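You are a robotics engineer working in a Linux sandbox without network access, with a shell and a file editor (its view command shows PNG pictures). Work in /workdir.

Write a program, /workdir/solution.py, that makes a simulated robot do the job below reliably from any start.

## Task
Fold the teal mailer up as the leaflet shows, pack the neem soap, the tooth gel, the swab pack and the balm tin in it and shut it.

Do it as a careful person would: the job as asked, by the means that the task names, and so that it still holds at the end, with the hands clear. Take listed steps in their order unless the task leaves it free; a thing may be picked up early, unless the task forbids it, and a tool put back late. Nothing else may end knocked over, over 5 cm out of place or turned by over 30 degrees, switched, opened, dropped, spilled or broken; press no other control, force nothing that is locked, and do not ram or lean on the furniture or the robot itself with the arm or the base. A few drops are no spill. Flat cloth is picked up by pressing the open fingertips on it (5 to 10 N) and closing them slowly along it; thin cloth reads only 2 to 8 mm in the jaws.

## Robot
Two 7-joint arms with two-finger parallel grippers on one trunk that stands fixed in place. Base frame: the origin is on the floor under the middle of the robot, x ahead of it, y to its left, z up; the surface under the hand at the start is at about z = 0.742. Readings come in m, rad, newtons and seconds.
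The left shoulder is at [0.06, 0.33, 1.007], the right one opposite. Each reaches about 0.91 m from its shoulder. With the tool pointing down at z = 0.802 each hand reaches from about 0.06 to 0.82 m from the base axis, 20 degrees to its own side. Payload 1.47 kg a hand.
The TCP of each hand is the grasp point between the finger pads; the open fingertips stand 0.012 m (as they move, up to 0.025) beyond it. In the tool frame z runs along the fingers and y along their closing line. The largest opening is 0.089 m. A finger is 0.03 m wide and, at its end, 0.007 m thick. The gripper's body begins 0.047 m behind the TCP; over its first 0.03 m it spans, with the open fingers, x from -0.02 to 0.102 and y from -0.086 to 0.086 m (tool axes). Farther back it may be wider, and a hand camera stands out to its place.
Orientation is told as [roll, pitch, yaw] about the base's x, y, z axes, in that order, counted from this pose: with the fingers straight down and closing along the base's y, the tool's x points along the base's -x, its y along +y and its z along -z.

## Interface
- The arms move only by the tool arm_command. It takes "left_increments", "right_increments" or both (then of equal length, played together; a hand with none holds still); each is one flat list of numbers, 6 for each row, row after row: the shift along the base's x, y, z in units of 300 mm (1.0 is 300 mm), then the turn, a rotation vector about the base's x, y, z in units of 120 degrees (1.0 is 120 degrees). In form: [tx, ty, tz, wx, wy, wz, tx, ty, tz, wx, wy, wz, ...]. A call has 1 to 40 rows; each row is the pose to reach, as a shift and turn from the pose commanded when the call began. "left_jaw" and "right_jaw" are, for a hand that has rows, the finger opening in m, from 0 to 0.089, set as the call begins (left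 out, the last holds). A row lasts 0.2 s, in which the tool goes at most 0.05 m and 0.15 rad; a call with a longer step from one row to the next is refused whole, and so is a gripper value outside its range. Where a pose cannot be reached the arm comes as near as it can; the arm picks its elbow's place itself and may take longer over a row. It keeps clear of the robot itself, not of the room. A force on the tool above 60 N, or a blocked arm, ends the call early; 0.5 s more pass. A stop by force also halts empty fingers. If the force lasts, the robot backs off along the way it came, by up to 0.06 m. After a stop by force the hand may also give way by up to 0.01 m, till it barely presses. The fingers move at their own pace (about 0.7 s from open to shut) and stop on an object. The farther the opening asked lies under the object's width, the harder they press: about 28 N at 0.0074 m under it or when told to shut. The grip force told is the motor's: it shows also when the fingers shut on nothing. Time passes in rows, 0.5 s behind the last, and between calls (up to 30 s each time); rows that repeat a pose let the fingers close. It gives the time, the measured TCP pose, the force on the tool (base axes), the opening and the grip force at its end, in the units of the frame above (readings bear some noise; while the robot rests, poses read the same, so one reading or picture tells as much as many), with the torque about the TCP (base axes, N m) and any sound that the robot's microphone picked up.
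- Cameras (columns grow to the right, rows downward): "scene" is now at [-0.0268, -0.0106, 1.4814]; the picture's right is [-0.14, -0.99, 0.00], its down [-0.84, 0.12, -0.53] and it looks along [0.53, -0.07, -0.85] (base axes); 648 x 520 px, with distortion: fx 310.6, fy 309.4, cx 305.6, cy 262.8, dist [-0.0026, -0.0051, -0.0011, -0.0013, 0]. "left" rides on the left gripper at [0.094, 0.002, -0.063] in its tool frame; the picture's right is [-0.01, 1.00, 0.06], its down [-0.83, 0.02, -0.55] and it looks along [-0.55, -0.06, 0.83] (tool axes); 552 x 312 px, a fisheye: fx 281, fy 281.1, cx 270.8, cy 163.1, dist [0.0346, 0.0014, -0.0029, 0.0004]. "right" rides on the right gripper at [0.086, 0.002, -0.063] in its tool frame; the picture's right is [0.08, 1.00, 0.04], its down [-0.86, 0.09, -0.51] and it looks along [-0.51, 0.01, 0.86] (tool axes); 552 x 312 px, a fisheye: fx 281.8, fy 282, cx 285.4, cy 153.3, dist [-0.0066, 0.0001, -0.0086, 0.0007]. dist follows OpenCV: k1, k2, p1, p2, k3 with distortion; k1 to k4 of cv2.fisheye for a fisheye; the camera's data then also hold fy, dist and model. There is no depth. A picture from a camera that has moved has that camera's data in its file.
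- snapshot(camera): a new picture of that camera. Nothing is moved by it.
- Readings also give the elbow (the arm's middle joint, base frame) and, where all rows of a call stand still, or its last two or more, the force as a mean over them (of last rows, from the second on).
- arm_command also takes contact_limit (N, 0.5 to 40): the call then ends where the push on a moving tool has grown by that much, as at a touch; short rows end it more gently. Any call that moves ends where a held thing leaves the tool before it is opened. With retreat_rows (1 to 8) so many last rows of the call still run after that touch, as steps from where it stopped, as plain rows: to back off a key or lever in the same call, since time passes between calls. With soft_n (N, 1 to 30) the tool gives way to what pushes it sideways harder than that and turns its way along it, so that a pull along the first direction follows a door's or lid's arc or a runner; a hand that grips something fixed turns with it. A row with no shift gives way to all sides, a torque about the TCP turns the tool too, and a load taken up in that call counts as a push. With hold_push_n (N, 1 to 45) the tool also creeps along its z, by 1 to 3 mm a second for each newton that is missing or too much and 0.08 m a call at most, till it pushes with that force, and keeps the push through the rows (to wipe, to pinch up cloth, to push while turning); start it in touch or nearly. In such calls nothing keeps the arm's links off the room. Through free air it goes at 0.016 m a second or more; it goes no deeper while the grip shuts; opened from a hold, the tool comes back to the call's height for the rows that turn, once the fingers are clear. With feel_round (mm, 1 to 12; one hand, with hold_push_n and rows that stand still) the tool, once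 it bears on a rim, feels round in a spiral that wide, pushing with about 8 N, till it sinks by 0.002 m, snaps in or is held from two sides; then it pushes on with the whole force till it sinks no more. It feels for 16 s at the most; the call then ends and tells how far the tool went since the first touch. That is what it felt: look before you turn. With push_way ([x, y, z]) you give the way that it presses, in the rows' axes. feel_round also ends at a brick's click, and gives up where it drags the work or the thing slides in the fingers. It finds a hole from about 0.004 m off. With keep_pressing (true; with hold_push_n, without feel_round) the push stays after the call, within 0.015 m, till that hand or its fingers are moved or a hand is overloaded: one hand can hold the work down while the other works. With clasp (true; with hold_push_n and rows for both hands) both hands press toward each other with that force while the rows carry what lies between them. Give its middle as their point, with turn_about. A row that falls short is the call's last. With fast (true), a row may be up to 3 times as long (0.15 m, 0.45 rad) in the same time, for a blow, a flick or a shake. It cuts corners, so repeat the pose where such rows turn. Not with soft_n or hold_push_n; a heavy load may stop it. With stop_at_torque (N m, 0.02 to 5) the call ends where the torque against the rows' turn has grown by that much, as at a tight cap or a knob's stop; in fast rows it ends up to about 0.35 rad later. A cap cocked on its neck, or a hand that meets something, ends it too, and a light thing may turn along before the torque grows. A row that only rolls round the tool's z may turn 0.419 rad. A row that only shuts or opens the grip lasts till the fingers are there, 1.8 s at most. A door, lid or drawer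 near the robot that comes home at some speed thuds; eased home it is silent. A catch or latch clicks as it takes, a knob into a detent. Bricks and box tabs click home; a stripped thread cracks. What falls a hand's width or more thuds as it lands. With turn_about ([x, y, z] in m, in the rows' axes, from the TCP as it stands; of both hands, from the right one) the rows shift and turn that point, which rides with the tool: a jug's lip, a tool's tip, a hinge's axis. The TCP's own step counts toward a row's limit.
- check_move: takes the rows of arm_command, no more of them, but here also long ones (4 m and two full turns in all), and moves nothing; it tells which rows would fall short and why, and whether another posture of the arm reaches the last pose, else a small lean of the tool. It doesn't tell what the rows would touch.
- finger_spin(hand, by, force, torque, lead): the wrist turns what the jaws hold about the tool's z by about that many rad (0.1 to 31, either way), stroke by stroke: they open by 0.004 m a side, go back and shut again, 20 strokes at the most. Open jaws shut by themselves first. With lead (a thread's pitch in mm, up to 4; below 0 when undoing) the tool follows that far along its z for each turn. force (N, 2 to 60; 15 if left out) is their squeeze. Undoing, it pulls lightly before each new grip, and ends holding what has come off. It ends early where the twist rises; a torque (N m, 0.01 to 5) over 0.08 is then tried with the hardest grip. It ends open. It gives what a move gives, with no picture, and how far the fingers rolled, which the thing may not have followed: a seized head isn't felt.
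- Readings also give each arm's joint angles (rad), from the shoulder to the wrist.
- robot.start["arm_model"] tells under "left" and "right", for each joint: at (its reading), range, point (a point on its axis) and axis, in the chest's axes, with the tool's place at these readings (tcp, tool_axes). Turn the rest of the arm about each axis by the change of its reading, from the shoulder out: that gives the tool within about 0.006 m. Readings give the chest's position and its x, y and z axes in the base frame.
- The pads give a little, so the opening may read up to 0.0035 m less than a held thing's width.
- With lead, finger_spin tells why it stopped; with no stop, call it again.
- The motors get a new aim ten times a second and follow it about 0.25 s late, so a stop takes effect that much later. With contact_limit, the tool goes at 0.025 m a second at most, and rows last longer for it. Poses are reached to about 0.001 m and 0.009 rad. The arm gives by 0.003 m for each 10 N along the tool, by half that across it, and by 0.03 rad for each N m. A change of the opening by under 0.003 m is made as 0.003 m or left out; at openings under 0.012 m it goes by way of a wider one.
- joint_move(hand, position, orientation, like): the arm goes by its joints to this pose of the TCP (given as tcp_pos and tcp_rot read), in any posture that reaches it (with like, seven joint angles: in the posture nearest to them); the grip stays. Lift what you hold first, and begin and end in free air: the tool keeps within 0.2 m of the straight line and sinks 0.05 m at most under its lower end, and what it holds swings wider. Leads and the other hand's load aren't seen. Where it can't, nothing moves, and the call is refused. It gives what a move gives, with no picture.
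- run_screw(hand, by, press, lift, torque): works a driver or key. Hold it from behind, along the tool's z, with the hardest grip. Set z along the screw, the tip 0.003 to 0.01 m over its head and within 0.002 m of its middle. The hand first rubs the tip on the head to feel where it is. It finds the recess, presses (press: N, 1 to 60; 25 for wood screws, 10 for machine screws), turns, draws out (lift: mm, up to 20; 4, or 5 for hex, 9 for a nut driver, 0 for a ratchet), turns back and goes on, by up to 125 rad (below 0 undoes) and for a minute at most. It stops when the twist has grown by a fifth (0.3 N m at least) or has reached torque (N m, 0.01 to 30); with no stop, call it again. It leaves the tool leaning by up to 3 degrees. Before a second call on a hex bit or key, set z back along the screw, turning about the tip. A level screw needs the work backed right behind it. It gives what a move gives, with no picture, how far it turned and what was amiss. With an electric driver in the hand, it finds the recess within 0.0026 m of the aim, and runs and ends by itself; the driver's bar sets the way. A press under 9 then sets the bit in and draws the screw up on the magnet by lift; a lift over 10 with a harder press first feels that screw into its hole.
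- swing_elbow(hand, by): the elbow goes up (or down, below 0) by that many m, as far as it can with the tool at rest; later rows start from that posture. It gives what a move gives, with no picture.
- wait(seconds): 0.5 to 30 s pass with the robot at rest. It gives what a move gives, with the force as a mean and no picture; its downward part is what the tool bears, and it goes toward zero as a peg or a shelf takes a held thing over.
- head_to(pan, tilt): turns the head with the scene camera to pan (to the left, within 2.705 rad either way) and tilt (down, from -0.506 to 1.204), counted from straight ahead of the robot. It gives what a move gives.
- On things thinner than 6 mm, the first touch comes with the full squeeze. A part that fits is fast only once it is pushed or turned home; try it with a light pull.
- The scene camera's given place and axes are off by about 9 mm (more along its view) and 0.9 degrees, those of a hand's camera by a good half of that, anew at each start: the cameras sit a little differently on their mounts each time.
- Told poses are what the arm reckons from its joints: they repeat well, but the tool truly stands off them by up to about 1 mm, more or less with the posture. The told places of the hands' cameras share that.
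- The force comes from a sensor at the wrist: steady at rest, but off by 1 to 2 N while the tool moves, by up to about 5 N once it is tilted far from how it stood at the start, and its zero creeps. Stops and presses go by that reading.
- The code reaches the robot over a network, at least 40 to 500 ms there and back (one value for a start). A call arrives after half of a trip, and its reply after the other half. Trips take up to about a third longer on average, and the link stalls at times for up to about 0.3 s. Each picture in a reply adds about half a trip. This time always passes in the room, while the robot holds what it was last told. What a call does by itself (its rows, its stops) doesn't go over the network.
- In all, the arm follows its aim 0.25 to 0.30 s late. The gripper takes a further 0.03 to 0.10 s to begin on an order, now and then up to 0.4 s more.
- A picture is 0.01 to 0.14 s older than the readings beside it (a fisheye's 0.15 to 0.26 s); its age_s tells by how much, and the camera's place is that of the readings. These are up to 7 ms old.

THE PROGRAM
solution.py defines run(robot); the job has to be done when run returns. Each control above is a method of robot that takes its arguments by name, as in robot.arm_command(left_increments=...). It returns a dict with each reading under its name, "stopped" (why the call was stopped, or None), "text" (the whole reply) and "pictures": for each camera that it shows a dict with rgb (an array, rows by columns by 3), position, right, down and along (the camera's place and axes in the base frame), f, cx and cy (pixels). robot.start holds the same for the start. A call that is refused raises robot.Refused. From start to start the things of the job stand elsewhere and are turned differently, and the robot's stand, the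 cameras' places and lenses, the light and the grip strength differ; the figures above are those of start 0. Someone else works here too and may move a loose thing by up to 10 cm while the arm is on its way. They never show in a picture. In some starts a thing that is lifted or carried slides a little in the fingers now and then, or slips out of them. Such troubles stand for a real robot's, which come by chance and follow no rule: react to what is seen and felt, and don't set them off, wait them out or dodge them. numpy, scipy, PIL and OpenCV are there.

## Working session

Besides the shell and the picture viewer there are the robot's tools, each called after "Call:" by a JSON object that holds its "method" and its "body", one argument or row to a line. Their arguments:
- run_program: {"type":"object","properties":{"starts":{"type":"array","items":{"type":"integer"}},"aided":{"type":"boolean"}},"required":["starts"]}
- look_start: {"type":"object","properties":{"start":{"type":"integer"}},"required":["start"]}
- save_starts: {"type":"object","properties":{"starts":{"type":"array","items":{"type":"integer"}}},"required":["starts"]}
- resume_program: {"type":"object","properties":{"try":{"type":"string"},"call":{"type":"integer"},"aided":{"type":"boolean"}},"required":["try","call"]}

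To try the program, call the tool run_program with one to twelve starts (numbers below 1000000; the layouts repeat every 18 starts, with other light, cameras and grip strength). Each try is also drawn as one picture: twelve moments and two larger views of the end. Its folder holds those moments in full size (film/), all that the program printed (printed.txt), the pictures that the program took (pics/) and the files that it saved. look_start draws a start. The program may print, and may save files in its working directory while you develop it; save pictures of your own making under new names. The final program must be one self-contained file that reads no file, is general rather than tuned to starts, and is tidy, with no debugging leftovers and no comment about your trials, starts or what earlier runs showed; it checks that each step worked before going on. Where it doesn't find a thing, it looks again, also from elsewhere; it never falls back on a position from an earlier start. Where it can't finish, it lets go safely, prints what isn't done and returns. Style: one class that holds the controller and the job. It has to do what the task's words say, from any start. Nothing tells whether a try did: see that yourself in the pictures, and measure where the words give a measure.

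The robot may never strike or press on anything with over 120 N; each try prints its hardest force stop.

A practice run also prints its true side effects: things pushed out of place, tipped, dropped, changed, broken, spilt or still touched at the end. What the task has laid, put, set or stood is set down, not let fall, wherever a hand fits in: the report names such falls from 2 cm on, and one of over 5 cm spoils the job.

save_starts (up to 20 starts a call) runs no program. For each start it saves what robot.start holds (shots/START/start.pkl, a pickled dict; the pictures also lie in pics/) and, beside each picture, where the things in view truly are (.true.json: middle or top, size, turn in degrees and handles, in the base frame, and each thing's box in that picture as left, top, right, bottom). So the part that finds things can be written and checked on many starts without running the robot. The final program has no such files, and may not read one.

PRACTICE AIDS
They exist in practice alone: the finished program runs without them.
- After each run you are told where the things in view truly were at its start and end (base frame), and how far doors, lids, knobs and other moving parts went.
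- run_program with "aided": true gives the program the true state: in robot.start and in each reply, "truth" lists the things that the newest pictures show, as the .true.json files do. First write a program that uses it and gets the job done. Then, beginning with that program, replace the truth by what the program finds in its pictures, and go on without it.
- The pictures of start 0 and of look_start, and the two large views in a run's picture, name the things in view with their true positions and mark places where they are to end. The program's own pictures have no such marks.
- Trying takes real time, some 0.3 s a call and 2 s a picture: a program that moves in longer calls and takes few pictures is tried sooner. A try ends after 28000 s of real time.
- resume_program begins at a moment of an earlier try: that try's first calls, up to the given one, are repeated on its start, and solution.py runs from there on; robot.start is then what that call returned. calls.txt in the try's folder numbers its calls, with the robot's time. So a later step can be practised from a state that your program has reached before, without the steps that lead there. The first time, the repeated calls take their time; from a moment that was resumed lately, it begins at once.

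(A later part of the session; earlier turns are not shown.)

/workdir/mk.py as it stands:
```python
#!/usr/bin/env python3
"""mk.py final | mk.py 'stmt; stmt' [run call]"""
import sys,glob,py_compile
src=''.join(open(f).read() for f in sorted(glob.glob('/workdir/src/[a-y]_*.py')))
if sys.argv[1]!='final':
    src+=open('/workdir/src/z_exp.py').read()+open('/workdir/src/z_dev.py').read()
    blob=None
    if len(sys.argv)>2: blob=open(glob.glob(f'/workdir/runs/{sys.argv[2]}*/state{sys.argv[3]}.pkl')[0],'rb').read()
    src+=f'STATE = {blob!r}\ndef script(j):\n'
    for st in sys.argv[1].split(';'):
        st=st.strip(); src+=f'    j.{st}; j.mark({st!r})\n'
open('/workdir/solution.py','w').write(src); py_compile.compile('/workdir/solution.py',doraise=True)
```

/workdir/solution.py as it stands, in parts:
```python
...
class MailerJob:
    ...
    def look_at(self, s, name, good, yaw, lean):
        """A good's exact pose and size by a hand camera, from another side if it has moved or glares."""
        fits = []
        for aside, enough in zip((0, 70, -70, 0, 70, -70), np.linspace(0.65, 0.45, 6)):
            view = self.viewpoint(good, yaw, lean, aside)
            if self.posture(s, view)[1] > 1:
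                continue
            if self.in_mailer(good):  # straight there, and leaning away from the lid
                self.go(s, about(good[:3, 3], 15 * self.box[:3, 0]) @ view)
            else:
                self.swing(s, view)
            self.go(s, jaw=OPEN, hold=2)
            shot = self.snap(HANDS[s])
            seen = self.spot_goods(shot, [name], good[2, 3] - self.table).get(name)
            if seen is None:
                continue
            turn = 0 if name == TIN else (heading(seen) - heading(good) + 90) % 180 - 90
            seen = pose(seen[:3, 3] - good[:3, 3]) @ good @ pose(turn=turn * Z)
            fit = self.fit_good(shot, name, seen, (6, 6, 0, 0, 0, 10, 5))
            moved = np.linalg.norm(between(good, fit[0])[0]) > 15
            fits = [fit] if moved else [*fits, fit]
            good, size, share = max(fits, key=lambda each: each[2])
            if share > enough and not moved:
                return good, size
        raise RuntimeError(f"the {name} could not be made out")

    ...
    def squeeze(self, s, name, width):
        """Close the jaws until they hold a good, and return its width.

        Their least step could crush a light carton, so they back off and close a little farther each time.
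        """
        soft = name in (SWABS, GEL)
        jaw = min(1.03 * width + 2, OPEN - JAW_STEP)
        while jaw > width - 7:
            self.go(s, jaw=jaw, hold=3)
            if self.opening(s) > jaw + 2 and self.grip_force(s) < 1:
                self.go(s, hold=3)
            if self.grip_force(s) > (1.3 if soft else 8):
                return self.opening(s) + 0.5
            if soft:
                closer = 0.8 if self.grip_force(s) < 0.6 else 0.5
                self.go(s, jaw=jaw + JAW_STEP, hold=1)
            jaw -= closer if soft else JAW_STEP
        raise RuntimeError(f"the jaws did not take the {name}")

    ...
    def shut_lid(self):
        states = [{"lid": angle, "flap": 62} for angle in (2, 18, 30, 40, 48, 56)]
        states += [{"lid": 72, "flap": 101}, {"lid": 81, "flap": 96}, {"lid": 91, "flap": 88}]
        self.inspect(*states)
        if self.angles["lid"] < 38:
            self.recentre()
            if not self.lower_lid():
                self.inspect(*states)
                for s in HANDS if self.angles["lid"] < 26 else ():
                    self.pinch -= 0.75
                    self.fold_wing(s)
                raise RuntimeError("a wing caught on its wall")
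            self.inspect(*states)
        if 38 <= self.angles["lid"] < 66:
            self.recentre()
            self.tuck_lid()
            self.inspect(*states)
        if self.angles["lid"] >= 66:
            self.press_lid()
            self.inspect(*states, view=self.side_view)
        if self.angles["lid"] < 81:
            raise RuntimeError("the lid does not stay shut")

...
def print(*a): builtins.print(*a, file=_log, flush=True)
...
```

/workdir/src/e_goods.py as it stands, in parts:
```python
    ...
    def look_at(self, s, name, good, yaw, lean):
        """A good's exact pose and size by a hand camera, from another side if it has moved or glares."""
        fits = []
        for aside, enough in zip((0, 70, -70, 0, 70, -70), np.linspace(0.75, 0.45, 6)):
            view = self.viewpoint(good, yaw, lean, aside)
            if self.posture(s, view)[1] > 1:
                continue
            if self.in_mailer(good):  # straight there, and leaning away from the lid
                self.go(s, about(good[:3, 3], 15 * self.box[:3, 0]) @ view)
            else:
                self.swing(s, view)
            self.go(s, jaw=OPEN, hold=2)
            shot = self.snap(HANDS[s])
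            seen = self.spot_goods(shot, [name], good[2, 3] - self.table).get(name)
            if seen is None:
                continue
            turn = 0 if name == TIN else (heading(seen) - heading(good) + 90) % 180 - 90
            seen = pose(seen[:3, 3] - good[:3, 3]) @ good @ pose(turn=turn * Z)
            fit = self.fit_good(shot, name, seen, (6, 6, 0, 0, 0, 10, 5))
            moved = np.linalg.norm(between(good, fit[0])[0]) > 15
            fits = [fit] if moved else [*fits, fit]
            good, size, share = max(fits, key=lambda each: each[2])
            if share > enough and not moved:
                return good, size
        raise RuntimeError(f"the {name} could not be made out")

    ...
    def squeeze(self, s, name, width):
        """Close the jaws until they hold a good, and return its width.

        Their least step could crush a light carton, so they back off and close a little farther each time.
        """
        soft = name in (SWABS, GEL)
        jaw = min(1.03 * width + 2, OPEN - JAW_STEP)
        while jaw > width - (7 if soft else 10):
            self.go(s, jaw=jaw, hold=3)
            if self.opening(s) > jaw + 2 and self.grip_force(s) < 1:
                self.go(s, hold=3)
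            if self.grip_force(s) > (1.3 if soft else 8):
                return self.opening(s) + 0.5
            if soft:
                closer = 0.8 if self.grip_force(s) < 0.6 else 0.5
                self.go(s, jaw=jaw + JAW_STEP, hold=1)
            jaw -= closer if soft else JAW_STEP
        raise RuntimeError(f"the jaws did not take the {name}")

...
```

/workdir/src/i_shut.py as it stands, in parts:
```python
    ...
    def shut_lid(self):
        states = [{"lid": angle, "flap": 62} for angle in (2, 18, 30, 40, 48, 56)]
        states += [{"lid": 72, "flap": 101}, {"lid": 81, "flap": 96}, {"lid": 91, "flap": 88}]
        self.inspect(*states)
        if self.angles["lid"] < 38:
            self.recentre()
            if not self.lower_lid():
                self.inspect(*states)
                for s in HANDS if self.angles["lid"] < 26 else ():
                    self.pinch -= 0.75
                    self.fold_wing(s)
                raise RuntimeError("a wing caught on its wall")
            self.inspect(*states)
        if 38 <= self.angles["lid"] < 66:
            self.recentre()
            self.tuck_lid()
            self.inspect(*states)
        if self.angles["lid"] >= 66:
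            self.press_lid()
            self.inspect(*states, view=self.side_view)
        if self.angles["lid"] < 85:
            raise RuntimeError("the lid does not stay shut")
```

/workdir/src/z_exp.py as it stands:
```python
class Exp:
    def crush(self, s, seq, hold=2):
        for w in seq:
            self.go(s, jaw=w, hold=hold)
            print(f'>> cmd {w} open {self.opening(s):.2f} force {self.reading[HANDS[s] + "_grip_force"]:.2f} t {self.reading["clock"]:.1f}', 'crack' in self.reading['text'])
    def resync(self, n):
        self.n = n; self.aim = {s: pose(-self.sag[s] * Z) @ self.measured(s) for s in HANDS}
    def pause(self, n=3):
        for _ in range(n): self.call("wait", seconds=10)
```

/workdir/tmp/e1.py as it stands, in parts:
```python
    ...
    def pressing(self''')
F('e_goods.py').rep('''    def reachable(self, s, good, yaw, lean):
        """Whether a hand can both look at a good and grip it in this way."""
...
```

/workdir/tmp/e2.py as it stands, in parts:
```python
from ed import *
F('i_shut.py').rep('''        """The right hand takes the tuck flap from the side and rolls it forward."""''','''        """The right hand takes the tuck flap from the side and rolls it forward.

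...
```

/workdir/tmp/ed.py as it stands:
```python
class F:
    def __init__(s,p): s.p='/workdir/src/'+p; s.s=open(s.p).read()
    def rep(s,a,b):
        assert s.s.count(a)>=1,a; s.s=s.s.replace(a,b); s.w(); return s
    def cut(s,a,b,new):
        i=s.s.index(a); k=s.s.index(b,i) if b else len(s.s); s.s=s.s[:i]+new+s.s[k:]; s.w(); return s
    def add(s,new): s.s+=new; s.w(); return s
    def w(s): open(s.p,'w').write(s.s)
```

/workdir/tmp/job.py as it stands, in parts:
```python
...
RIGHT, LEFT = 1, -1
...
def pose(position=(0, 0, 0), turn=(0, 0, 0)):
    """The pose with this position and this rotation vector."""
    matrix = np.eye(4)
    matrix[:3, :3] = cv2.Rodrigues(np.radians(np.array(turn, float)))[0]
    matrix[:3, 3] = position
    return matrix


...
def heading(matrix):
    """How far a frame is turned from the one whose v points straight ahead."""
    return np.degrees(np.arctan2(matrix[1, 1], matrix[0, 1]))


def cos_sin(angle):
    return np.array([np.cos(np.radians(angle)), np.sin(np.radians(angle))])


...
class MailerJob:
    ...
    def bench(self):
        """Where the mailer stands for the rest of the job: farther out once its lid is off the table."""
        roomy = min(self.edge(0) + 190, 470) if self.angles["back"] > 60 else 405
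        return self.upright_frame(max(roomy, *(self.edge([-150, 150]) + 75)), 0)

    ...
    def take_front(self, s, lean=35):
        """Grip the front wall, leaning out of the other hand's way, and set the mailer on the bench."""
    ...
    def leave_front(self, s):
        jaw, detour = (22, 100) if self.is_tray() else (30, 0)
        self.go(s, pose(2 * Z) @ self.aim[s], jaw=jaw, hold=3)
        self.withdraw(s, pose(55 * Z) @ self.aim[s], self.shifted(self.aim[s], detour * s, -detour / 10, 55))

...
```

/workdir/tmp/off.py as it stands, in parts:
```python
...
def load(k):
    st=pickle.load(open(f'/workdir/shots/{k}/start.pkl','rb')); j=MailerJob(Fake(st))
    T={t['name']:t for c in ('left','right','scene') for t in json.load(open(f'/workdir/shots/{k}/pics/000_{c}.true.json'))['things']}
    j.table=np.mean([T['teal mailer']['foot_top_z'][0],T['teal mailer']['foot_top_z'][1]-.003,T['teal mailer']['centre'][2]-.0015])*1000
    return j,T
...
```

```bash
cd /workdir/tmp && sed -i -E "s/light > 0\.[0-9]+/light > 0.16/" ../src/d_survey.py && python3 - <<'E'
from ed import F
F('e_goods.py').rep('np.linspace(0.65, 0.45, 6)','np.linspace(0.75, 0.45, 6)').rep('while jaw > width - 7:','while jaw > width - (7 if soft else 10):')
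F('i_shut.py').rep('self.angles["lid"] < 81:','self.angles["lid"] < 85:')
E
OMP_NUM_THREADS=1 python3 t15.py look_at contents | cut -c1-120; cd ..; ./mk.py final; python3 -m pyflakes solution.py 2>&1 | head; awk 'length>130' solution.py | wc -l; wc -l solution.py; python3 - <<'E'
import re,ast
s=open('/workdir/solution.py').read()
for n in re.findall(r'def (\w+)',s)+re.findall(r'\b([A-Z][A-Z_]+)\b',s):
    if len(re.findall(r'\b'+n+r'\b',s))<2: print('unused',n)
print([i for i,l in enumerate(s.split('\n')) if l=='' and s.split('\n')[i-1]=='' and i+1<len(s.split('\n')) and s.split('\n')[i+1].startswith(' ')])
E
```

```text
look_at   neem soap n=106 miss=0 low=4 vlow=2 err 1.5 max 3.4 >10:4 size 1.4±0.8 [-0.5,3.0] share 0.93
look_at   tooth gel n=149 miss=0 low=1 vlow=0 err 1.7 max 16.9 >10:5 size -0.5±2.2 [-4.9,12.4] share 0.97
look_at   swab pack n=107 miss=0 low=1 vlow=1 err 1.7 max 5.6 >10:1 size -0.1±1.3 [-3.0,2.7] share 0.96
look_at   balm tin n=113 miss=0 low=1 vlow=1 err 1.3 max 2.8 >10:1 size 0.0±0.8 [-1.9,1.5] share 0.86
contents  neem soap n=168 miss=0 low=3 vlow=3 err 2.1 max 5.2 >10:3 size -0.0±0.0 [-0.0,0.0] share 0.94
contents  tooth gel n=55 miss=0 low=0 vlow=0 err 1.5 max 4.2 >10:0 size -0.0±0.0 [-0.0,0.0] share 0.94
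contents  swab pack n=221 miss=0 low=0 vlow=0 err 1.9 max 6.0 >10:0 size 0.0±0.0 [-0.0,0.0] share 0.96
contents  balm tin n=110 miss=0 low=0 vlow=0 err 2.0 max 5.3 >10:0 size -0.0±0.0 [-0.0,0.0] share 0.81
python3.13: No module named pyflakes
5
1485 solution.py
unused __init__
unused INTER_LINEAR
unused TM_CCORR
unused MORPH_ELLIPSE
unused RETR_EXTERNAL
unused CHAIN_APPROX_SIMPLE
unused MORPH_GRADIENT
[906]
```

```bash
cd /workdir && python3 - <<'E'
import pickle,glob,re,numpy as np
for f in sorted(glob.glob('/workdir/runs/070_start21/s0[35][89]*scene.pkl')):
    print(f[-14:],[(t['name'][:4],t['centre'],t['yaw']) for t in pickle.load(open(f,'rb'))['truth'] if t['name'] in('neem soap',)])
for d in sorted(glob.glob('runs/0[5-7]*')):
    try: L=open(d+'/log.txt').read().split('\n')
    except: continue
    for l in L:
        m=re.search(r'M\[(-?\d+),(-?\d+),(-?\d+)\]y(-?\d+)',l)
        if m and np.hypot(int(m[1]),int(m[2]))>35 and not re.search('take_front|slide_to_brink:\d+ arm|lift_lid',l): print(d,l[:40],m[0]); break
E
```

```text
s038_scene.pkl [('neem', [0.404, -0.347, 0.742], 142.0)]
s059_scene.pkl [('neem', [0.458, -0.359, 0.742], 141.0)]
runs/056_start14 518 tuck_lid:1247 arm_c R[0.2,-52.1,125. M[0,-47,1]y-1
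runs/066_start16 673 tuck_lid:1324 arm_c R[229.2,0.7,126. M[16,-108,-667]y-8
runs/069_start22 5 survey:600 joint R[56.7,17.8,88.1]F[0, M[-31,33,-6]y-1
runs/070_start22 5 survey:600 joint R[56.5,18.3,87.6]F[0, M[-31,33,-6]y-1<stdin>:9: SyntaxWarning: invalid escape sequence '\d'
```

```bash
cd /workdir && cat >> src/z_exp.py <<'E'
    def displace(self, k):
        r = np.random.default_rng(int(self.table * 1000) + k); a = r.uniform(0, 360); b = self.bench()
        d = 60 * cos_sin(a)
        if b[0, 3] + d[1] < self.edge(0) + 60: d[1] = -d[1]
        g = b @ pose((*d, 0), r.uniform(-12, 12) * Z); print('DISPLACE', d, heading(g))
        self.bench = lambda: g
        self.take_front(LEFT); self.leave_front(LEFT); del self.bench; self.box = b
E
./mk.py 'part(0,4); displace(0); part(4,6); displace(1); part(6,8); displace(2); part(8,15); displace(3); part(15)'
```

```text
(no output)
```

Call:
{"method": "run_program", "body": {
  "starts": [47,208,219,230,233,12],
  "aided": true
}}

```text
start 47: the program ran to its end; ended at 1326 s after 697 calls; force stops 0; side effects: none; picture: runs/074_start47/film.png
truly, at the start (base frame, m): teal mailer middle [0.612, 0.01, 0.746], turned 114.0 degrees; neem soap middle [0.496, 0.353, 0.754], turned 29.0 degrees; teal mailer inside top [0.609, 0.009, 0.747], turned 114.0 degrees; tooth gel middle [0.605, 0.283, 0.754], turned 81.0 degrees; swab pack middle [0.683, -0.278, 0.753], turned 5.0 degrees; balm tin middle [0.51, -0.364, 0.753], turned -120.0 degrees; teal mailer right back ear middle [0.495, 0.086, 0.746], turned to 0.0 degrees (shut 90.0, open 0.0); teal mailer right inner wall middle [0.539, 0.173, 0.746], turned to 0.0 degrees (shut 90.0, open 0.0); teal mailer right lid wing middle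 [0.429, 0.042, 0.746], turned to 0.0 degrees (shut 90.0, open 0.0); teal mailer right wall top middle [0.55, 0.148, 0.746], turned to 0.0 degrees (shut 90.0, open 0.0); teal mailer right outer wall middle [0.562, 0.122, 0.746], turned to 0.0 degrees (shut 90.0, open 0.0); teal mailer left lid wing middle [0.515, -0.148, 0.746], turned to 0.0 degrees (shut 90.0, open 0.0); teal mailer tuck flap middle [0.408, -0.082, 0.746], turned to -0.0 degrees (shut 90.0, open 0.0); teal mailer right front ear middle [0.633, 0.148, 0.746], turned to -0.0 degrees (shut 90.0, open 0.0); teal mailer back wall middle [0.542, -0.022, 0.746], turned to -0.0 degrees (shut 90.0, open 0.0); teal mailer lid middle [0.473, -0.052, 0.746], turned to -0.0 degrees (shut 90.0, open 0.0)
truly, at the end (base frame, m): teal mailer inside top [0.51, -0.001, 0.747], turned -88.0 degrees; teal mailer left wall top middle [0.502, 0.094, 0.795], turned to 91.3 degrees (shut 90.0, open 0.0); teal mailer right wall top middle [0.51, -0.096, 0.795], turned to 91.4 degrees (shut 90.0, open 0.0); teal mailer right front ear middle [0.48, -0.097, 0.769], turned to 89.4 degrees (shut 90.0, open 0.0); teal mailer left outer wall middle [0.502, 0.098, 0.771], turned to 89.4 degrees (shut 90.0, open 0.0); teal mailer right outer wall middle [0.51, -0.099, 0.771], turned to 89.4 degrees (shut 90.0, open 0.0); teal mailer left inner wall middle [0.502, 0.09, 0.771], turned to 87.8 degrees (shut 90.0, open 0.0); teal mailer right inner wall middle [0.509, -0.092, 0.771], turned to 87.8 degrees (shut 90.0, open 0.0); teal mailer right lid wing middle [0.51, -0.088, 0.775], turned to 90.5 degrees (shut 90.0, open 0.0)
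truly, parts that move: teal mailer right back ear turns from 90 (shut) to 0 (open) degrees: 0 at the start, -24.1 to 153.7 on the way, 89.4 at the end; teal mailer right inner wall turns from 90 (shut) to 0 (open) degrees: 0 at the start, 0 to 109.5 on the way, 87.8 at the end; teal mailer right lid wing turns from 90 (shut) to 0 (open) degrees: 0 at the start, 0 to 153.5 on the way, 90.5 at the end; teal mailer right wall top turns from 90 (shut) to 0 (open) degrees: 0 at the start, 0 to 98.8 on the way, 91.4 at the end; teal mailer right outer wall turns from 90 (shut) to 0 (open) degrees: 0 at the start, -0.9 to 90.5 on the way, 89.4 at the end; teal mailer left lid wing turns from 90 (shut) to 0 (open) degrees: 0 at the start, 0 to 152.9 on the way, 90.5 at the end; teal mailer tuck flap turns from 90 (shut) to 0 (open) degrees: -0 at the start, -1.3 to 111.3 on the way, 87.9 at the end; teal mailer right front ear turns from 90 (shut) to 0 (open) degrees: -0 at the start, -25.1 to 152.1 on the way, 89.4 at the end

start 208: the program ran to its end; ended at 1173 s after 647 calls; force stops 0; side effects: none; picture: runs/074_start208/film.png
truly, at the start (base frame, m): teal mailer middle [0.495, -0.023, 0.742], turned -108.0 degrees; neem soap middle [0.632, 0.183, 0.75], turned 157.0 degrees; teal mailer inside top [0.499, -0.025, 0.744], turned -108.0 degrees; tooth gel middle [0.448, -0.344, 0.752], turned 131.0 degrees; swab pack middle [0.538, -0.39, 0.75], turned -88.0 degrees; balm tin middle [0.464, 0.22, 0.75], turned 68.0 degrees; teal mailer right inner wall middle [0.439, -0.192, 0.742], turned to 0.0 degrees (shut 90.0, open 0.0); teal mailer right wall top middle [0.448, -0.166, 0.742], turned to 0.0 degrees (shut 90.0, open 0.0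); teal mailer left front ear middle [0.461, 0.112, 0.742], turned to -0.0 degrees (shut 90.0, open 0.0); teal mailer front wall middle [0.423, 0.001, 0.742], turned to -0.0 degrees (shut 90.0, open 0.0); teal mailer right outer wall middle [0.457, -0.14, 0.742], turned to -0.0 degrees (shut 90.0, open 0.0); teal mailer right front ear middle [0.387, -0.111, 0.742], turned to -0.0 degrees (shut 90.0, open 0.0); teal mailer right back ear middle [0.53, -0.159, 0.742], turned to 0.0 degrees (shut 90.0, open 0.0); teal mailer left outer wall middle [0.534, 0.093, 0.742], turned to -0.0 degrees (shut 90.0, open 0.0); teal mailer left wall top middle [0.543, 0.12, 0.742], turned to 0.0 degrees (shut 90.0, open 0.0); teal mailer left inner wall middle [0.552, 0.146, 0.742], turned to 0.0 degrees (shut 90.0, open 0.0)
truly, at the end (base frame, m): teal mailer inside top [0.479, 0.001, 0.744], turned -88.0 degrees; teal mailer left wall top middle [0.471, 0.096, 0.791], turned to 92.3 degrees (shut 90.0, open 0.0); teal mailer right wall top middle [0.478, -0.095, 0.791], turned to 89.3 degrees (shut 90.0, open 0.0); teal mailer left outer wall middle [0.471, 0.099, 0.767], turned to 89.4 degrees (shut 90.0, open 0.0); teal mailer right outer wall middle [0.479, -0.098, 0.767], turned to 89.4 degrees (shut 90.0, open 0.0); teal mailer left inner wall middle [0.471, 0.092, 0.767], turned to 86.8 degrees (shut 90.0, open 0.0); teal mailer right inner wall middle [0.478, -0.091, 0.767], turned to 89.9 degrees (shut 90.0, open 0.0); teal mailer right lid wing middle [0.478, -0.086, 0.771], turned to 90.9 degrees (shut 90.0, open 0.0)
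truly, parts that move: teal mailer right inner wall turns from 90 (shut) to 0 (open) degrees: 0 at the start, 0 to 109.3 on the way, 89.9 at the end; teal mailer right wall top turns from 90 (shut) to 0 (open) degrees: 0 at the start, 0 to 98.8 on the way, 89.3 at the end; teal mailer left front ear turns from 90 (shut) to 0 (open) degrees: -0 at the start, -26.4 to 152.2 on the way, 89.4 at the end; teal mailer front wall turns from 90 (shut) to 0 (open) degrees: -0 at the start, -0 to 145.6 on the way, 89.4 at the end; teal mailer right outer wall turns from 90 (shut) to 0 (open) degrees: -0 at the start, -0 to 90.6 on the way, 89.4 at the end; teal mailer right front ear turns from 90 (shut) to 0 (open) degrees: -0 at the start, -26.4 to 152.9 on the way, 89.4 at the end; teal mailer right back ear turns from 90 (shut) to 0 (open) degrees: 0 at the start, -17.9 to 157.3 on the way, 89.4 at the end; teal mailer left outer wall turns from 90 (shut) to 0 (open) degrees: -0 at the start, -0 to 90.6 on the way, 89.4 at the end

start 219: the program ran to its end; ended at 887 s after 389 calls; force stops 0; side effects: parcel hangs over the edge; picture: runs/074_start219/film.png
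truly, at the start (base frame, m): teal mailer middle [0.452, 0.055, 0.734], turned -78.0 degrees; neem soap middle [0.404, -0.347, 0.742], turned 142.0 degrees; teal mailer inside top [0.456, 0.056, 0.736], turned -78.0 degrees; tooth gel middle [0.389, -0.229, 0.743], turned 40.0 degrees; swab pack middle [0.589, 0.31, 0.742], turned -95.0 degrees; balm tin middle [0.431, 0.344, 0.742], turned 116.0 degrees; teal mailer right inner wall middle [0.49, -0.119, 0.734], turned to 0.0 degrees (shut 90.0, open 0.0); teal mailer right wall top middle [0.484, -0.092, 0.734], turned to 0.0 degrees (shut 90.0, open 0.0); teal mailer right outer wall middle [0.478, -0.065, 0.734], turned to -0.0 degrees (shut 90.0, open 0.0); teal mailer right back ear middle [0.551, -0.043, 0.734], turned to 0.0 degrees (shut 90.0, open 0.0); teal mailer right front ear middle [0.403, -0.076, 0.734], turned to -0.0 degrees (shut 90.0, open 0.0); teal mailer left wall top middle [0.419, 0.202, 0.734], turned to 0.0 degrees (shut 90.0, open 0.0); teal mailer left outer wall middle [0.425, 0.175, 0.734], turned to 0.0 degrees (shut 90.0, open 0.0); teal mailer right lid wing middle [0.624, -0.014, 0.734], turned to 0.0 degrees (shut 90.0, open 0.0); teal mailer left inner wall middle [0.414, 0.229, 0.734], turned to 0.0 degrees (shut 90.0, open 0.0); teal mailer left front ear middle [0.353, 0.154, 0.734], turned to -0.0 degrees (shut 90.0, open 0.0)
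truly, at the end (base frame, m): teal mailer middle [0.369, -0.109, 0.734], turned -54.0 degrees; neem soap middle [0.418, -0.388, 0.742], turned 142.0 degrees; teal mailer inside top [0.372, -0.107, 0.736], turned -54.0 degrees; tooth gel middle [0.524, -0.33, 0.743], turned 39.0 degrees; swab pack middle [0.586, 0.326, 0.742], turned -95.0 degrees; balm tin middle [0.431, 0.344, 0.742], turned 116.0 degrees; teal mailer left lid wing middle [0.349, 0.006, 0.836], turned to 0.2 degrees (shut 90.0, open 0.0); teal mailer left wall top middle [0.313, -0.032, 0.783], turned to 93.5 degrees (shut 90.0, open 0.0); teal mailer left outer wall middle [0.311, -0.029, 0.759], turned to 89.4 degrees (shut 90.0, open 0.0); teal mailer right wall top middle [0.425, -0.186, 0.784], turned to 90.6 degrees (shut 90.0, open 0.0); teal mailer right front ear middle [0.4, -0.204, 0.758], turned to 89.4 degrees (shut 90.0, open 0.0); teal mailer right lid wing middle [0.472, -0.164, 0.836], turned to 1.2 degrees (shut 90.0, open 0.0); teal mailer right outer wall middle [0.427, -0.189, 0.759], turned to 89.4 degrees (shut 90.0, open 0.0); teal mailer right inner wall middle [0.423, -0.183, 0.759], turned to 88.6 degrees (shut 90.0, open 0.0); teal mailer tuck flap middle [0.409, -0.08, 0.906], turned to 1.5 degrees (shut 90.0, open 0.0); teal mailer front wall middle [0.326, -0.14, 0.759], turned to 89.9 degrees (shut 90.0, open 0.0)
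truly, parts that move: teal mailer right inner wall turns from 90 (shut) to 0 (open) degrees: 0 at the start, 0 to 109.2 on the way, 88.6 at the end; teal mailer right wall top turns from 90 (shut) to 0 (open) degrees: 0 at the start, 0 to 98.6 on the way, 90.6 at the end; teal mailer right outer wall turns from 90 (shut) to 0 (open) degrees: -0 at the start, -0 to 90.6 on the way, 89.4 at the end; teal mailer right back ear turns from 90 (shut) to 0 (open) degrees: 0 at the start, -37.3 to 155.8 on the way, 89.4 at the end; teal mailer right front ear turns from 90 (shut) to 0 (open) degrees: -0 at the start, -23.1 to 152.4 on the way, 89.4 at the end; teal mailer left wall top turns from 90 (shut) to 0 (open) degrees: 0 at the start, -0.2 to 98.1 on the way, 93.5 at the end; teal mailer left outer wall turns from 90 (shut) to 0 (open) degrees: 0 at the start, 0 to 90.6 on the way, 89.4 at the end; teal mailer right lid wing turns from 90 (shut) to 0 (open) degrees: 0 at the start, 0 to 2 on the way, 1.2 at the end

start 230: the program ran to its end; ended at 1452 s after 676 calls; force stops 0; side effects: none; picture: runs/074_start230/film.png
truly, at the start (base frame, m): teal mailer middle [0.453, -0.065, 0.732], turned -63.0 degrees; neem soap middle [0.355, -0.4, 0.741], turned -89.0 degrees; teal mailer inside top [0.457, -0.063, 0.734], turned -63.0 degrees; tooth gel middle [0.536, 0.314, 0.741], turned -144.0 degrees; swab pack middle [0.545, -0.289, 0.74], turned 166.0 degrees; balm tin middle [0.349, 0.164, 0.739], turned 13.0 degrees; teal mailer right inner wall middle [0.533, -0.224, 0.732], turned to 0.0 degrees (shut 90.0, open 0.0); teal mailer right wall top middle [0.521, -0.199, 0.732], turned to 0.0 degrees (shut 90.0, open 0.0);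 teal mailer right outer wall middle [0.509, -0.175, 0.732], turned to -0.0 degrees (shut 90.0, open 0.0); teal mailer right front ear middle [0.439, -0.204, 0.732], turned to -0.0 degrees (shut 90.0, open 0.0); teal mailer right back ear middle [0.574, -0.136, 0.732], turned to 0.0 degrees (shut 90.0, open 0.0); teal mailer left lid wing middle [0.543, 0.098, 0.732], turned to 0.0 degrees (shut 90.0, open 0.0); teal mailer right lid wing middle [0.637, -0.089, 0.732], turned to 0.0 degrees (shut 90.0, open 0.0); teal mailer tuck flap middle [0.653, 0.036, 0.732], turned to -0.0 degrees (shut 90.0, open 0.0); teal mailer left back ear middle [0.468, 0.074, 0.732], turned to 0.0 degrees (shut 90.0, open 0.0); teal mailer lid middle [0.589, 0.004, 0.732], turned to -0.0 degrees (shut 90.0, open 0.0)
truly, at the end (base frame, m): teal mailer inside top [0.456, 0.001, 0.734], turned -90.0 degrees; teal mailer left wall top middle [0.452, 0.097, 0.781], turned to 91.8 degrees (shut 90.0, open 0.0); teal mailer right wall top middle [0.452, -0.094, 0.781], turned to 91.7 degrees (shut 90.0, open 0.0); teal mailer left outer wall middle [0.452, 0.1, 0.757], turned to 89.4 degrees (shut 90.0, open 0.0); teal mailer right outer wall middle [0.452, -0.097, 0.757], turned to 89.4 degrees (shut 90.0, open 0.0); teal mailer left inner wall middle [0.452, 0.093, 0.757], turned to 87.4 degrees (shut 90.0, open 0.0); teal mailer right inner wall middle [0.452, -0.09, 0.757], turned to 87.5 degrees (shut 90.0, open 0.0); teal mailer right lid wing middle [0.453, -0.086, 0.761], turned to 89.0 degrees (shut 90.0, open 0.0)
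truly, parts that move: teal mailer right inner wall turns from 90 (shut) to 0 (open) degrees: 0 at the start, 0 to 108.4 on the way, 87.5 at the end; teal mailer right wall top turns from 90 (shut) to 0 (open) degrees: 0 at the start, 0 to 98.8 on the way, 91.7 at the end; teal mailer right outer wall turns from 90 (shut) to 0 (open) degrees: -0 at the start, -0 to 90.6 on the way, 89.4 at the end; teal mailer right front ear turns from 90 (shut) to 0 (open) degrees: -0 at the start, -27.9 to 152.1 on the way, 89.4 at the end; teal mailer right back ear turns from 90 (shut) to 0 (open) degrees: 0 at the start, -68.3 to 157.5 on the way, 89.4 at the end; teal mailer left lid wing turns from 90 (shut) to 0 (open) degrees: 0 at the start, 0 to 154.5 on the way, 88.7 at the end; teal mailer right lid wing turns from 90 (shut) to 0 (open) degrees: 0 at the start, 0 to 151.2 on the way, 89 at the end; teal mailer tuck flap turns from 90 (shut) to 0 (open) degrees: -0 at the start, -0.1 to 111.3 on the way, 87.9 at the end

start 233: the program ran to its end; ended at 1238 s after 686 calls; force stops 0; side effects: pc paste broken; picture: runs/074_start233/film.png
truly, at the start (base frame, m): teal mailer middle [0.644, -0.086, 0.74], turned 128.0 degrees; neem soap middle [0.653, 0.184, 0.747], turned -1.0 degrees; teal mailer inside top [0.64, -0.088, 0.741], turned 128.0 degrees; tooth gel middle [0.514, 0.241, 0.748], turned 102.0 degrees; swab pack middle [0.555, -0.335, 0.747], turned 150.0 degrees; balm tin middle [0.396, -0.44, 0.747], turned 50.0 degrees; teal mailer tuck flap middle [0.467, -0.224, 0.74], turned to -0.0 degrees (shut 90.0, open 0.0); teal mailer lid middle [0.524, -0.18, 0.74], turned to -0.0 degrees (shut 90.0, open 0.0); teal mailer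 right lid wing middle [0.458, -0.098, 0.74], turned to 0.0 degrees (shut 90.0, open 0.0); teal mailer left lid wing middle [0.587, -0.263, 0.74], turned to 0.0 degrees (shut 90.0, open 0.0); teal mailer back wall middle [0.583, -0.133, 0.74], turned to -0.0 degrees (shut 90.0, open 0.0); teal mailer right back ear middle [0.511, -0.04, 0.74], turned to 0.0 degrees (shut 90.0, open 0.0); teal mailer right inner wall middle [0.534, 0.054, 0.74], turned to 0.0 degrees (shut 90.0, open 0.0); teal mailer left back ear middle [0.657, -0.225, 0.74], turned to 0.0 degrees (shut 90.0, open 0.0); teal mailer right wall top middle [0.55, 0.033, 0.74], turned to 0.0 degrees (shut 90.0, open 0.0); teal mailer right outer wall middle [0.568, 0.011, 0.74], turned to -0.0 degrees (shut 90.0, open 0.0)
truly, at the end (base frame, m): teal mailer left wall top middle [0.461, 0.095, 0.789], turned to 90.9 degrees (shut 90.0, open 0.0); teal mailer right wall top middle [0.465, -0.095, 0.789], turned to 92.3 degrees (shut 90.0, open 0.0); teal mailer right front ear middle [0.435, -0.096, 0.763], turned to 89.4 degrees (shut 90.0, open 0.0); teal mailer left outer wall middle [0.461, 0.099, 0.764], turned to 89.4 degrees (shut 90.0, open 0.0); teal mailer right outer wall middle [0.465, -0.098, 0.764], turned to 89.4 degrees (shut 90.0, open 0.0); teal mailer left inner wall middle [0.461, 0.092, 0.765], turned to 88.3 degrees (shut 90.0, open 0.0); teal mailer right inner wall middle [0.465, -0.091, 0.764], turned to 86.8 degrees (shut 90.0, open 0.0); teal mailer right lid wing middle [0.465, -0.087, 0.769], turned to 88.7 degrees (shut 90.0, open 0.0)
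truly, parts that move: teal mailer tuck flap turns from 90 (shut) to 0 (open) degrees: -0 at the start, -0 to 115.2 on the way, 87.9 at the end; teal mailer lid turns from 90 (shut) to 0 (open) degrees: -0 at the start, -3.4 to 91.5 on the way, 91.5 at the end; teal mailer right lid wing turns from 90 (shut) to 0 (open) degrees: 0 at the start, 0 to 152.7 on the way, 88.7 at the end; teal mailer left lid wing turns from 90 (shut) to 0 (open) degrees: 0 at the start, 0 to 158.7 on the way, 94.2 at the end; teal mailer back wall turns from 90 (shut) to 0 (open) degrees: -0 at the start, -0 to 148.5 on the way, 91.1 at the end; teal mailer right back ear turns from 90 (shut) to 0 (open) degrees: 0 at the start, -25.8 to 155.5 on the way, 89.4 at the end; teal mailer right inner wall turns from 90 (shut) to 0 (open) degrees: 0 at the start, 0 to 109.6 on the way, 86.8 at the end; teal mailer left back ear turns from 90 (shut) to 0 (open) degrees: 0 at the start, -25.8 to 153.8 on the way, 89.4 at the end

start 12: the program ran to its end; ended at 1301 s after 604 calls; force stops 0; side effects: pc swabs broken; picture: runs/074_start12/film.png
truly, at the start (base frame, m): teal mailer middle [0.55, 0.161, 0.733], turned 116.0 degrees; neem soap middle [0.695, -0.256, 0.742], turned 142.0 degrees; teal mailer inside top [0.546, 0.159, 0.734], turned 116.0 degrees; tooth gel middle [0.731, 0.343, 0.741], turned 76.0 degrees; swab pack middle [0.578, -0.114, 0.74], turned 166.0 degrees; balm tin middle [0.543, 0.393, 0.741], turned -124.0 degrees; teal mailer right outer wall middle [0.496, 0.272, 0.733], turned to 0.0 degrees (shut 90.0, open 0.0); teal mailer right wall top middle [0.484, 0.297, 0.733], turned to 0.0 degrees (shut 90.0, open 0.0); teal mailer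 right back ear middle [0.431, 0.234, 0.733], turned to 0.0 degrees (shut 90.0, open 0.0); teal mailer right inner wall middle [0.472, 0.321, 0.733], turned to 0.0 degrees (shut 90.0, open 0.0); teal mailer right front ear middle [0.567, 0.3, 0.733], turned to -0.0 degrees (shut 90.0, open 0.0); teal mailer right lid wing middle [0.366, 0.188, 0.733], turned to 0.0 degrees (shut 90.0, open 0.0); teal mailer back wall middle [0.48, 0.127, 0.733], turned to -0.0 degrees (shut 90.0, open 0.0); teal mailer front wall middle [0.619, 0.194, 0.733], turned to -0.0 degrees (shut 90.0, open 0.0); teal mailer lid middle [0.413, 0.095, 0.733], turned to -0.0 degrees (shut 90.0, open 0.0); teal mailer tuck flap middle [0.348, 0.063, 0.733], turned to -0.0 degrees (shut 90.0, open 0.0)
truly, at the end (base frame, m): teal mailer middle [0.544, -0.001, 0.785], turned -91.0 degrees; neem soap middle [0.646, -0.402, 0.742], turned 142.0 degrees; tooth gel middle [0.655, 0.355, 0.741], turned 76.0 degrees; swab pack middle [0.531, -0.325, 0.74], turned 167.0 degrees; balm tin middle [0.549, 0.412, 0.741], turned -123.0 degrees; teal mailer right lid wing middle [0.456, -0.104, 0.803], turned to -7.7 degrees (shut 90.0, open 0.0); teal mailer left lid wing middle [0.458, 0.104, 0.803], turned to -7.7 degrees (shut 90.0, open 0.0); teal mailer right wall top middle [0.495, -0.095, 0.786], turned to 95.1 degrees (shut 90.0, open 0.0); teal mailer left wall top middle [0.497, 0.095, 0.786], turned to 95.1 degrees (shut 90.0, open 0.0); teal mailer right outer wall middle [0.519, -0.099, 0.786], turned to 89.5 degrees (shut 90.0, open 0.0); teal mailer left outer wall middle [0.521, 0.098, 0.786], turned to 89.5 degrees (shut 90.0, open 0.0)
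truly, parts that move: teal mailer right outer wall turns from 90 (shut) to 0 (open) degrees: 0 at the start, -0.1 to 90.6 on the way, 89.5 at the end; teal mailer right wall top turns from 90 (shut) to 0 (open) degrees: 0 at the start, 0 to 98.3 on the way, 95.1 at the end; teal mailer right back ear turns from 90 (shut) to 0 (open) degrees: 0 at the start, -53.7 to 157.4 on the way, 89.4 at the end; teal mailer right inner wall turns from 90 (shut) to 0 (open) degrees: 0 at the start, 0 to 109.6 on the way, 85.4 at the end; teal mailer right front ear turns from 90 (shut) to 0 (open) degrees: -0 at the start, -24.8 to 153 on the way, 89.4 at the end; teal mailer right lid wing turns from 90 (shut) to 0 (open) degrees: 0 at the start, -13.6 to 1.9 on the way, -7.7 at the end; teal mailer back wall turns from 90 (shut) to 0 (open) degrees: -0 at the start, -0 to 155.5 on the way, 90.2 at the end; teal mailer front wall turns from 90 (shut) to 0 (open) degrees: -0 at the start, -0 to 145 on the way, 90.1 at the end
```

```bash
cd /workdir && ./ls_ 6 && ls && wc -l src/*.py
```

```text
== runs/074_start12 ## end call 604 t=1300
      1 76 squeeze:764 arm_c R[-259.2,96.7,6.3]F[0,0,0]w32g0  heard: crack stopped in row 4 (right hand): the held thing left the tool;
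      1 LETGO the jaws did not take the swab pack [fold_front:938, slide_to_brink:883, make_room:831, park:816, pick:748, squeeze:773]
      3 The mailer is folded, packed and shut.
      5 LETGO the right hand met something on its way [pack:1252, stow:1184, pick:747]
      1 Stopped: the right hand met something on its way.  Not done: packing the swab pack, packing the neem soap, packing the balm tin, packing the tooth gel
      1 LETGO the mailer does not look as it should [shut_lid:1419, inspect:670, locate:1589, locate:655]
      4 LETGO the mailer does not look as it should [shut_lid:1410, inspect:670, locate:1589, locate:655]
      1 Stopped: the mailer does not look as it should.  Not done: shutting the lid, taking the hands away.
== runs/074_start208 ## end call 647 t=1172
      5 The mailer is folded, packed and shut.
== runs/074_start219 ## end call 389 t=885
      3 The mailer is folded, packed and shut.
      1 LETGO the left hand met something on its way [pack:1252, stow:1197]
      4 LETGO the mailer does not look as it should [pack:1246, locate:1589, locate:655]
      1 Stopped: the mailer does not look as it should.  Not done: packing the swab pack, packing the neem soap, packing the balm tin, packing the tooth gel, 
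      1 FAILED the mailer does not look as it should [  File "solution.py", line 963, in take_front,     ~~~~~~~~~~~^^,     try: return super().locate(*a, **k
== runs/074_start230 ## end call 676 t=1451
      5 The mailer is folded, packed and shut.
== runs/074_start233 ## end call 686 t=1238
      3 The mailer is folded, packed and shut.
      1 485 squeeze:764 arm_c L[-336.4,136.7,9.2]F[0,-1,0]w26g0  heard: crack stopped in row 4 (left hand): the held thing left the tool; 
      2 The mailer is folded, packed and shut.
== runs/074_start47 ## end call 697 t=1326
      1 LETGO the back wall does not stand [fold_back:1040]
      5 The mailer is folded, packed and shut.
__pycache__
dev
la
lf
lg
ls_
lx
mk.py
pics
runs
shots
solution.py
src
start0
tmp
  141 src/a_head.py
  135 src/b_motion.py
  211 src/c_vision.py
  183 src/d_survey.py
  163 src/e_goods.py
   73 src/f_slide.py
  244 src/g_fold.py
  111 src/h_pack.py
  167 src/i_shut.py
   57 src/y_job.py
  102 src/z_dev.py
   16 src/z_exp.py
 1603 total
```

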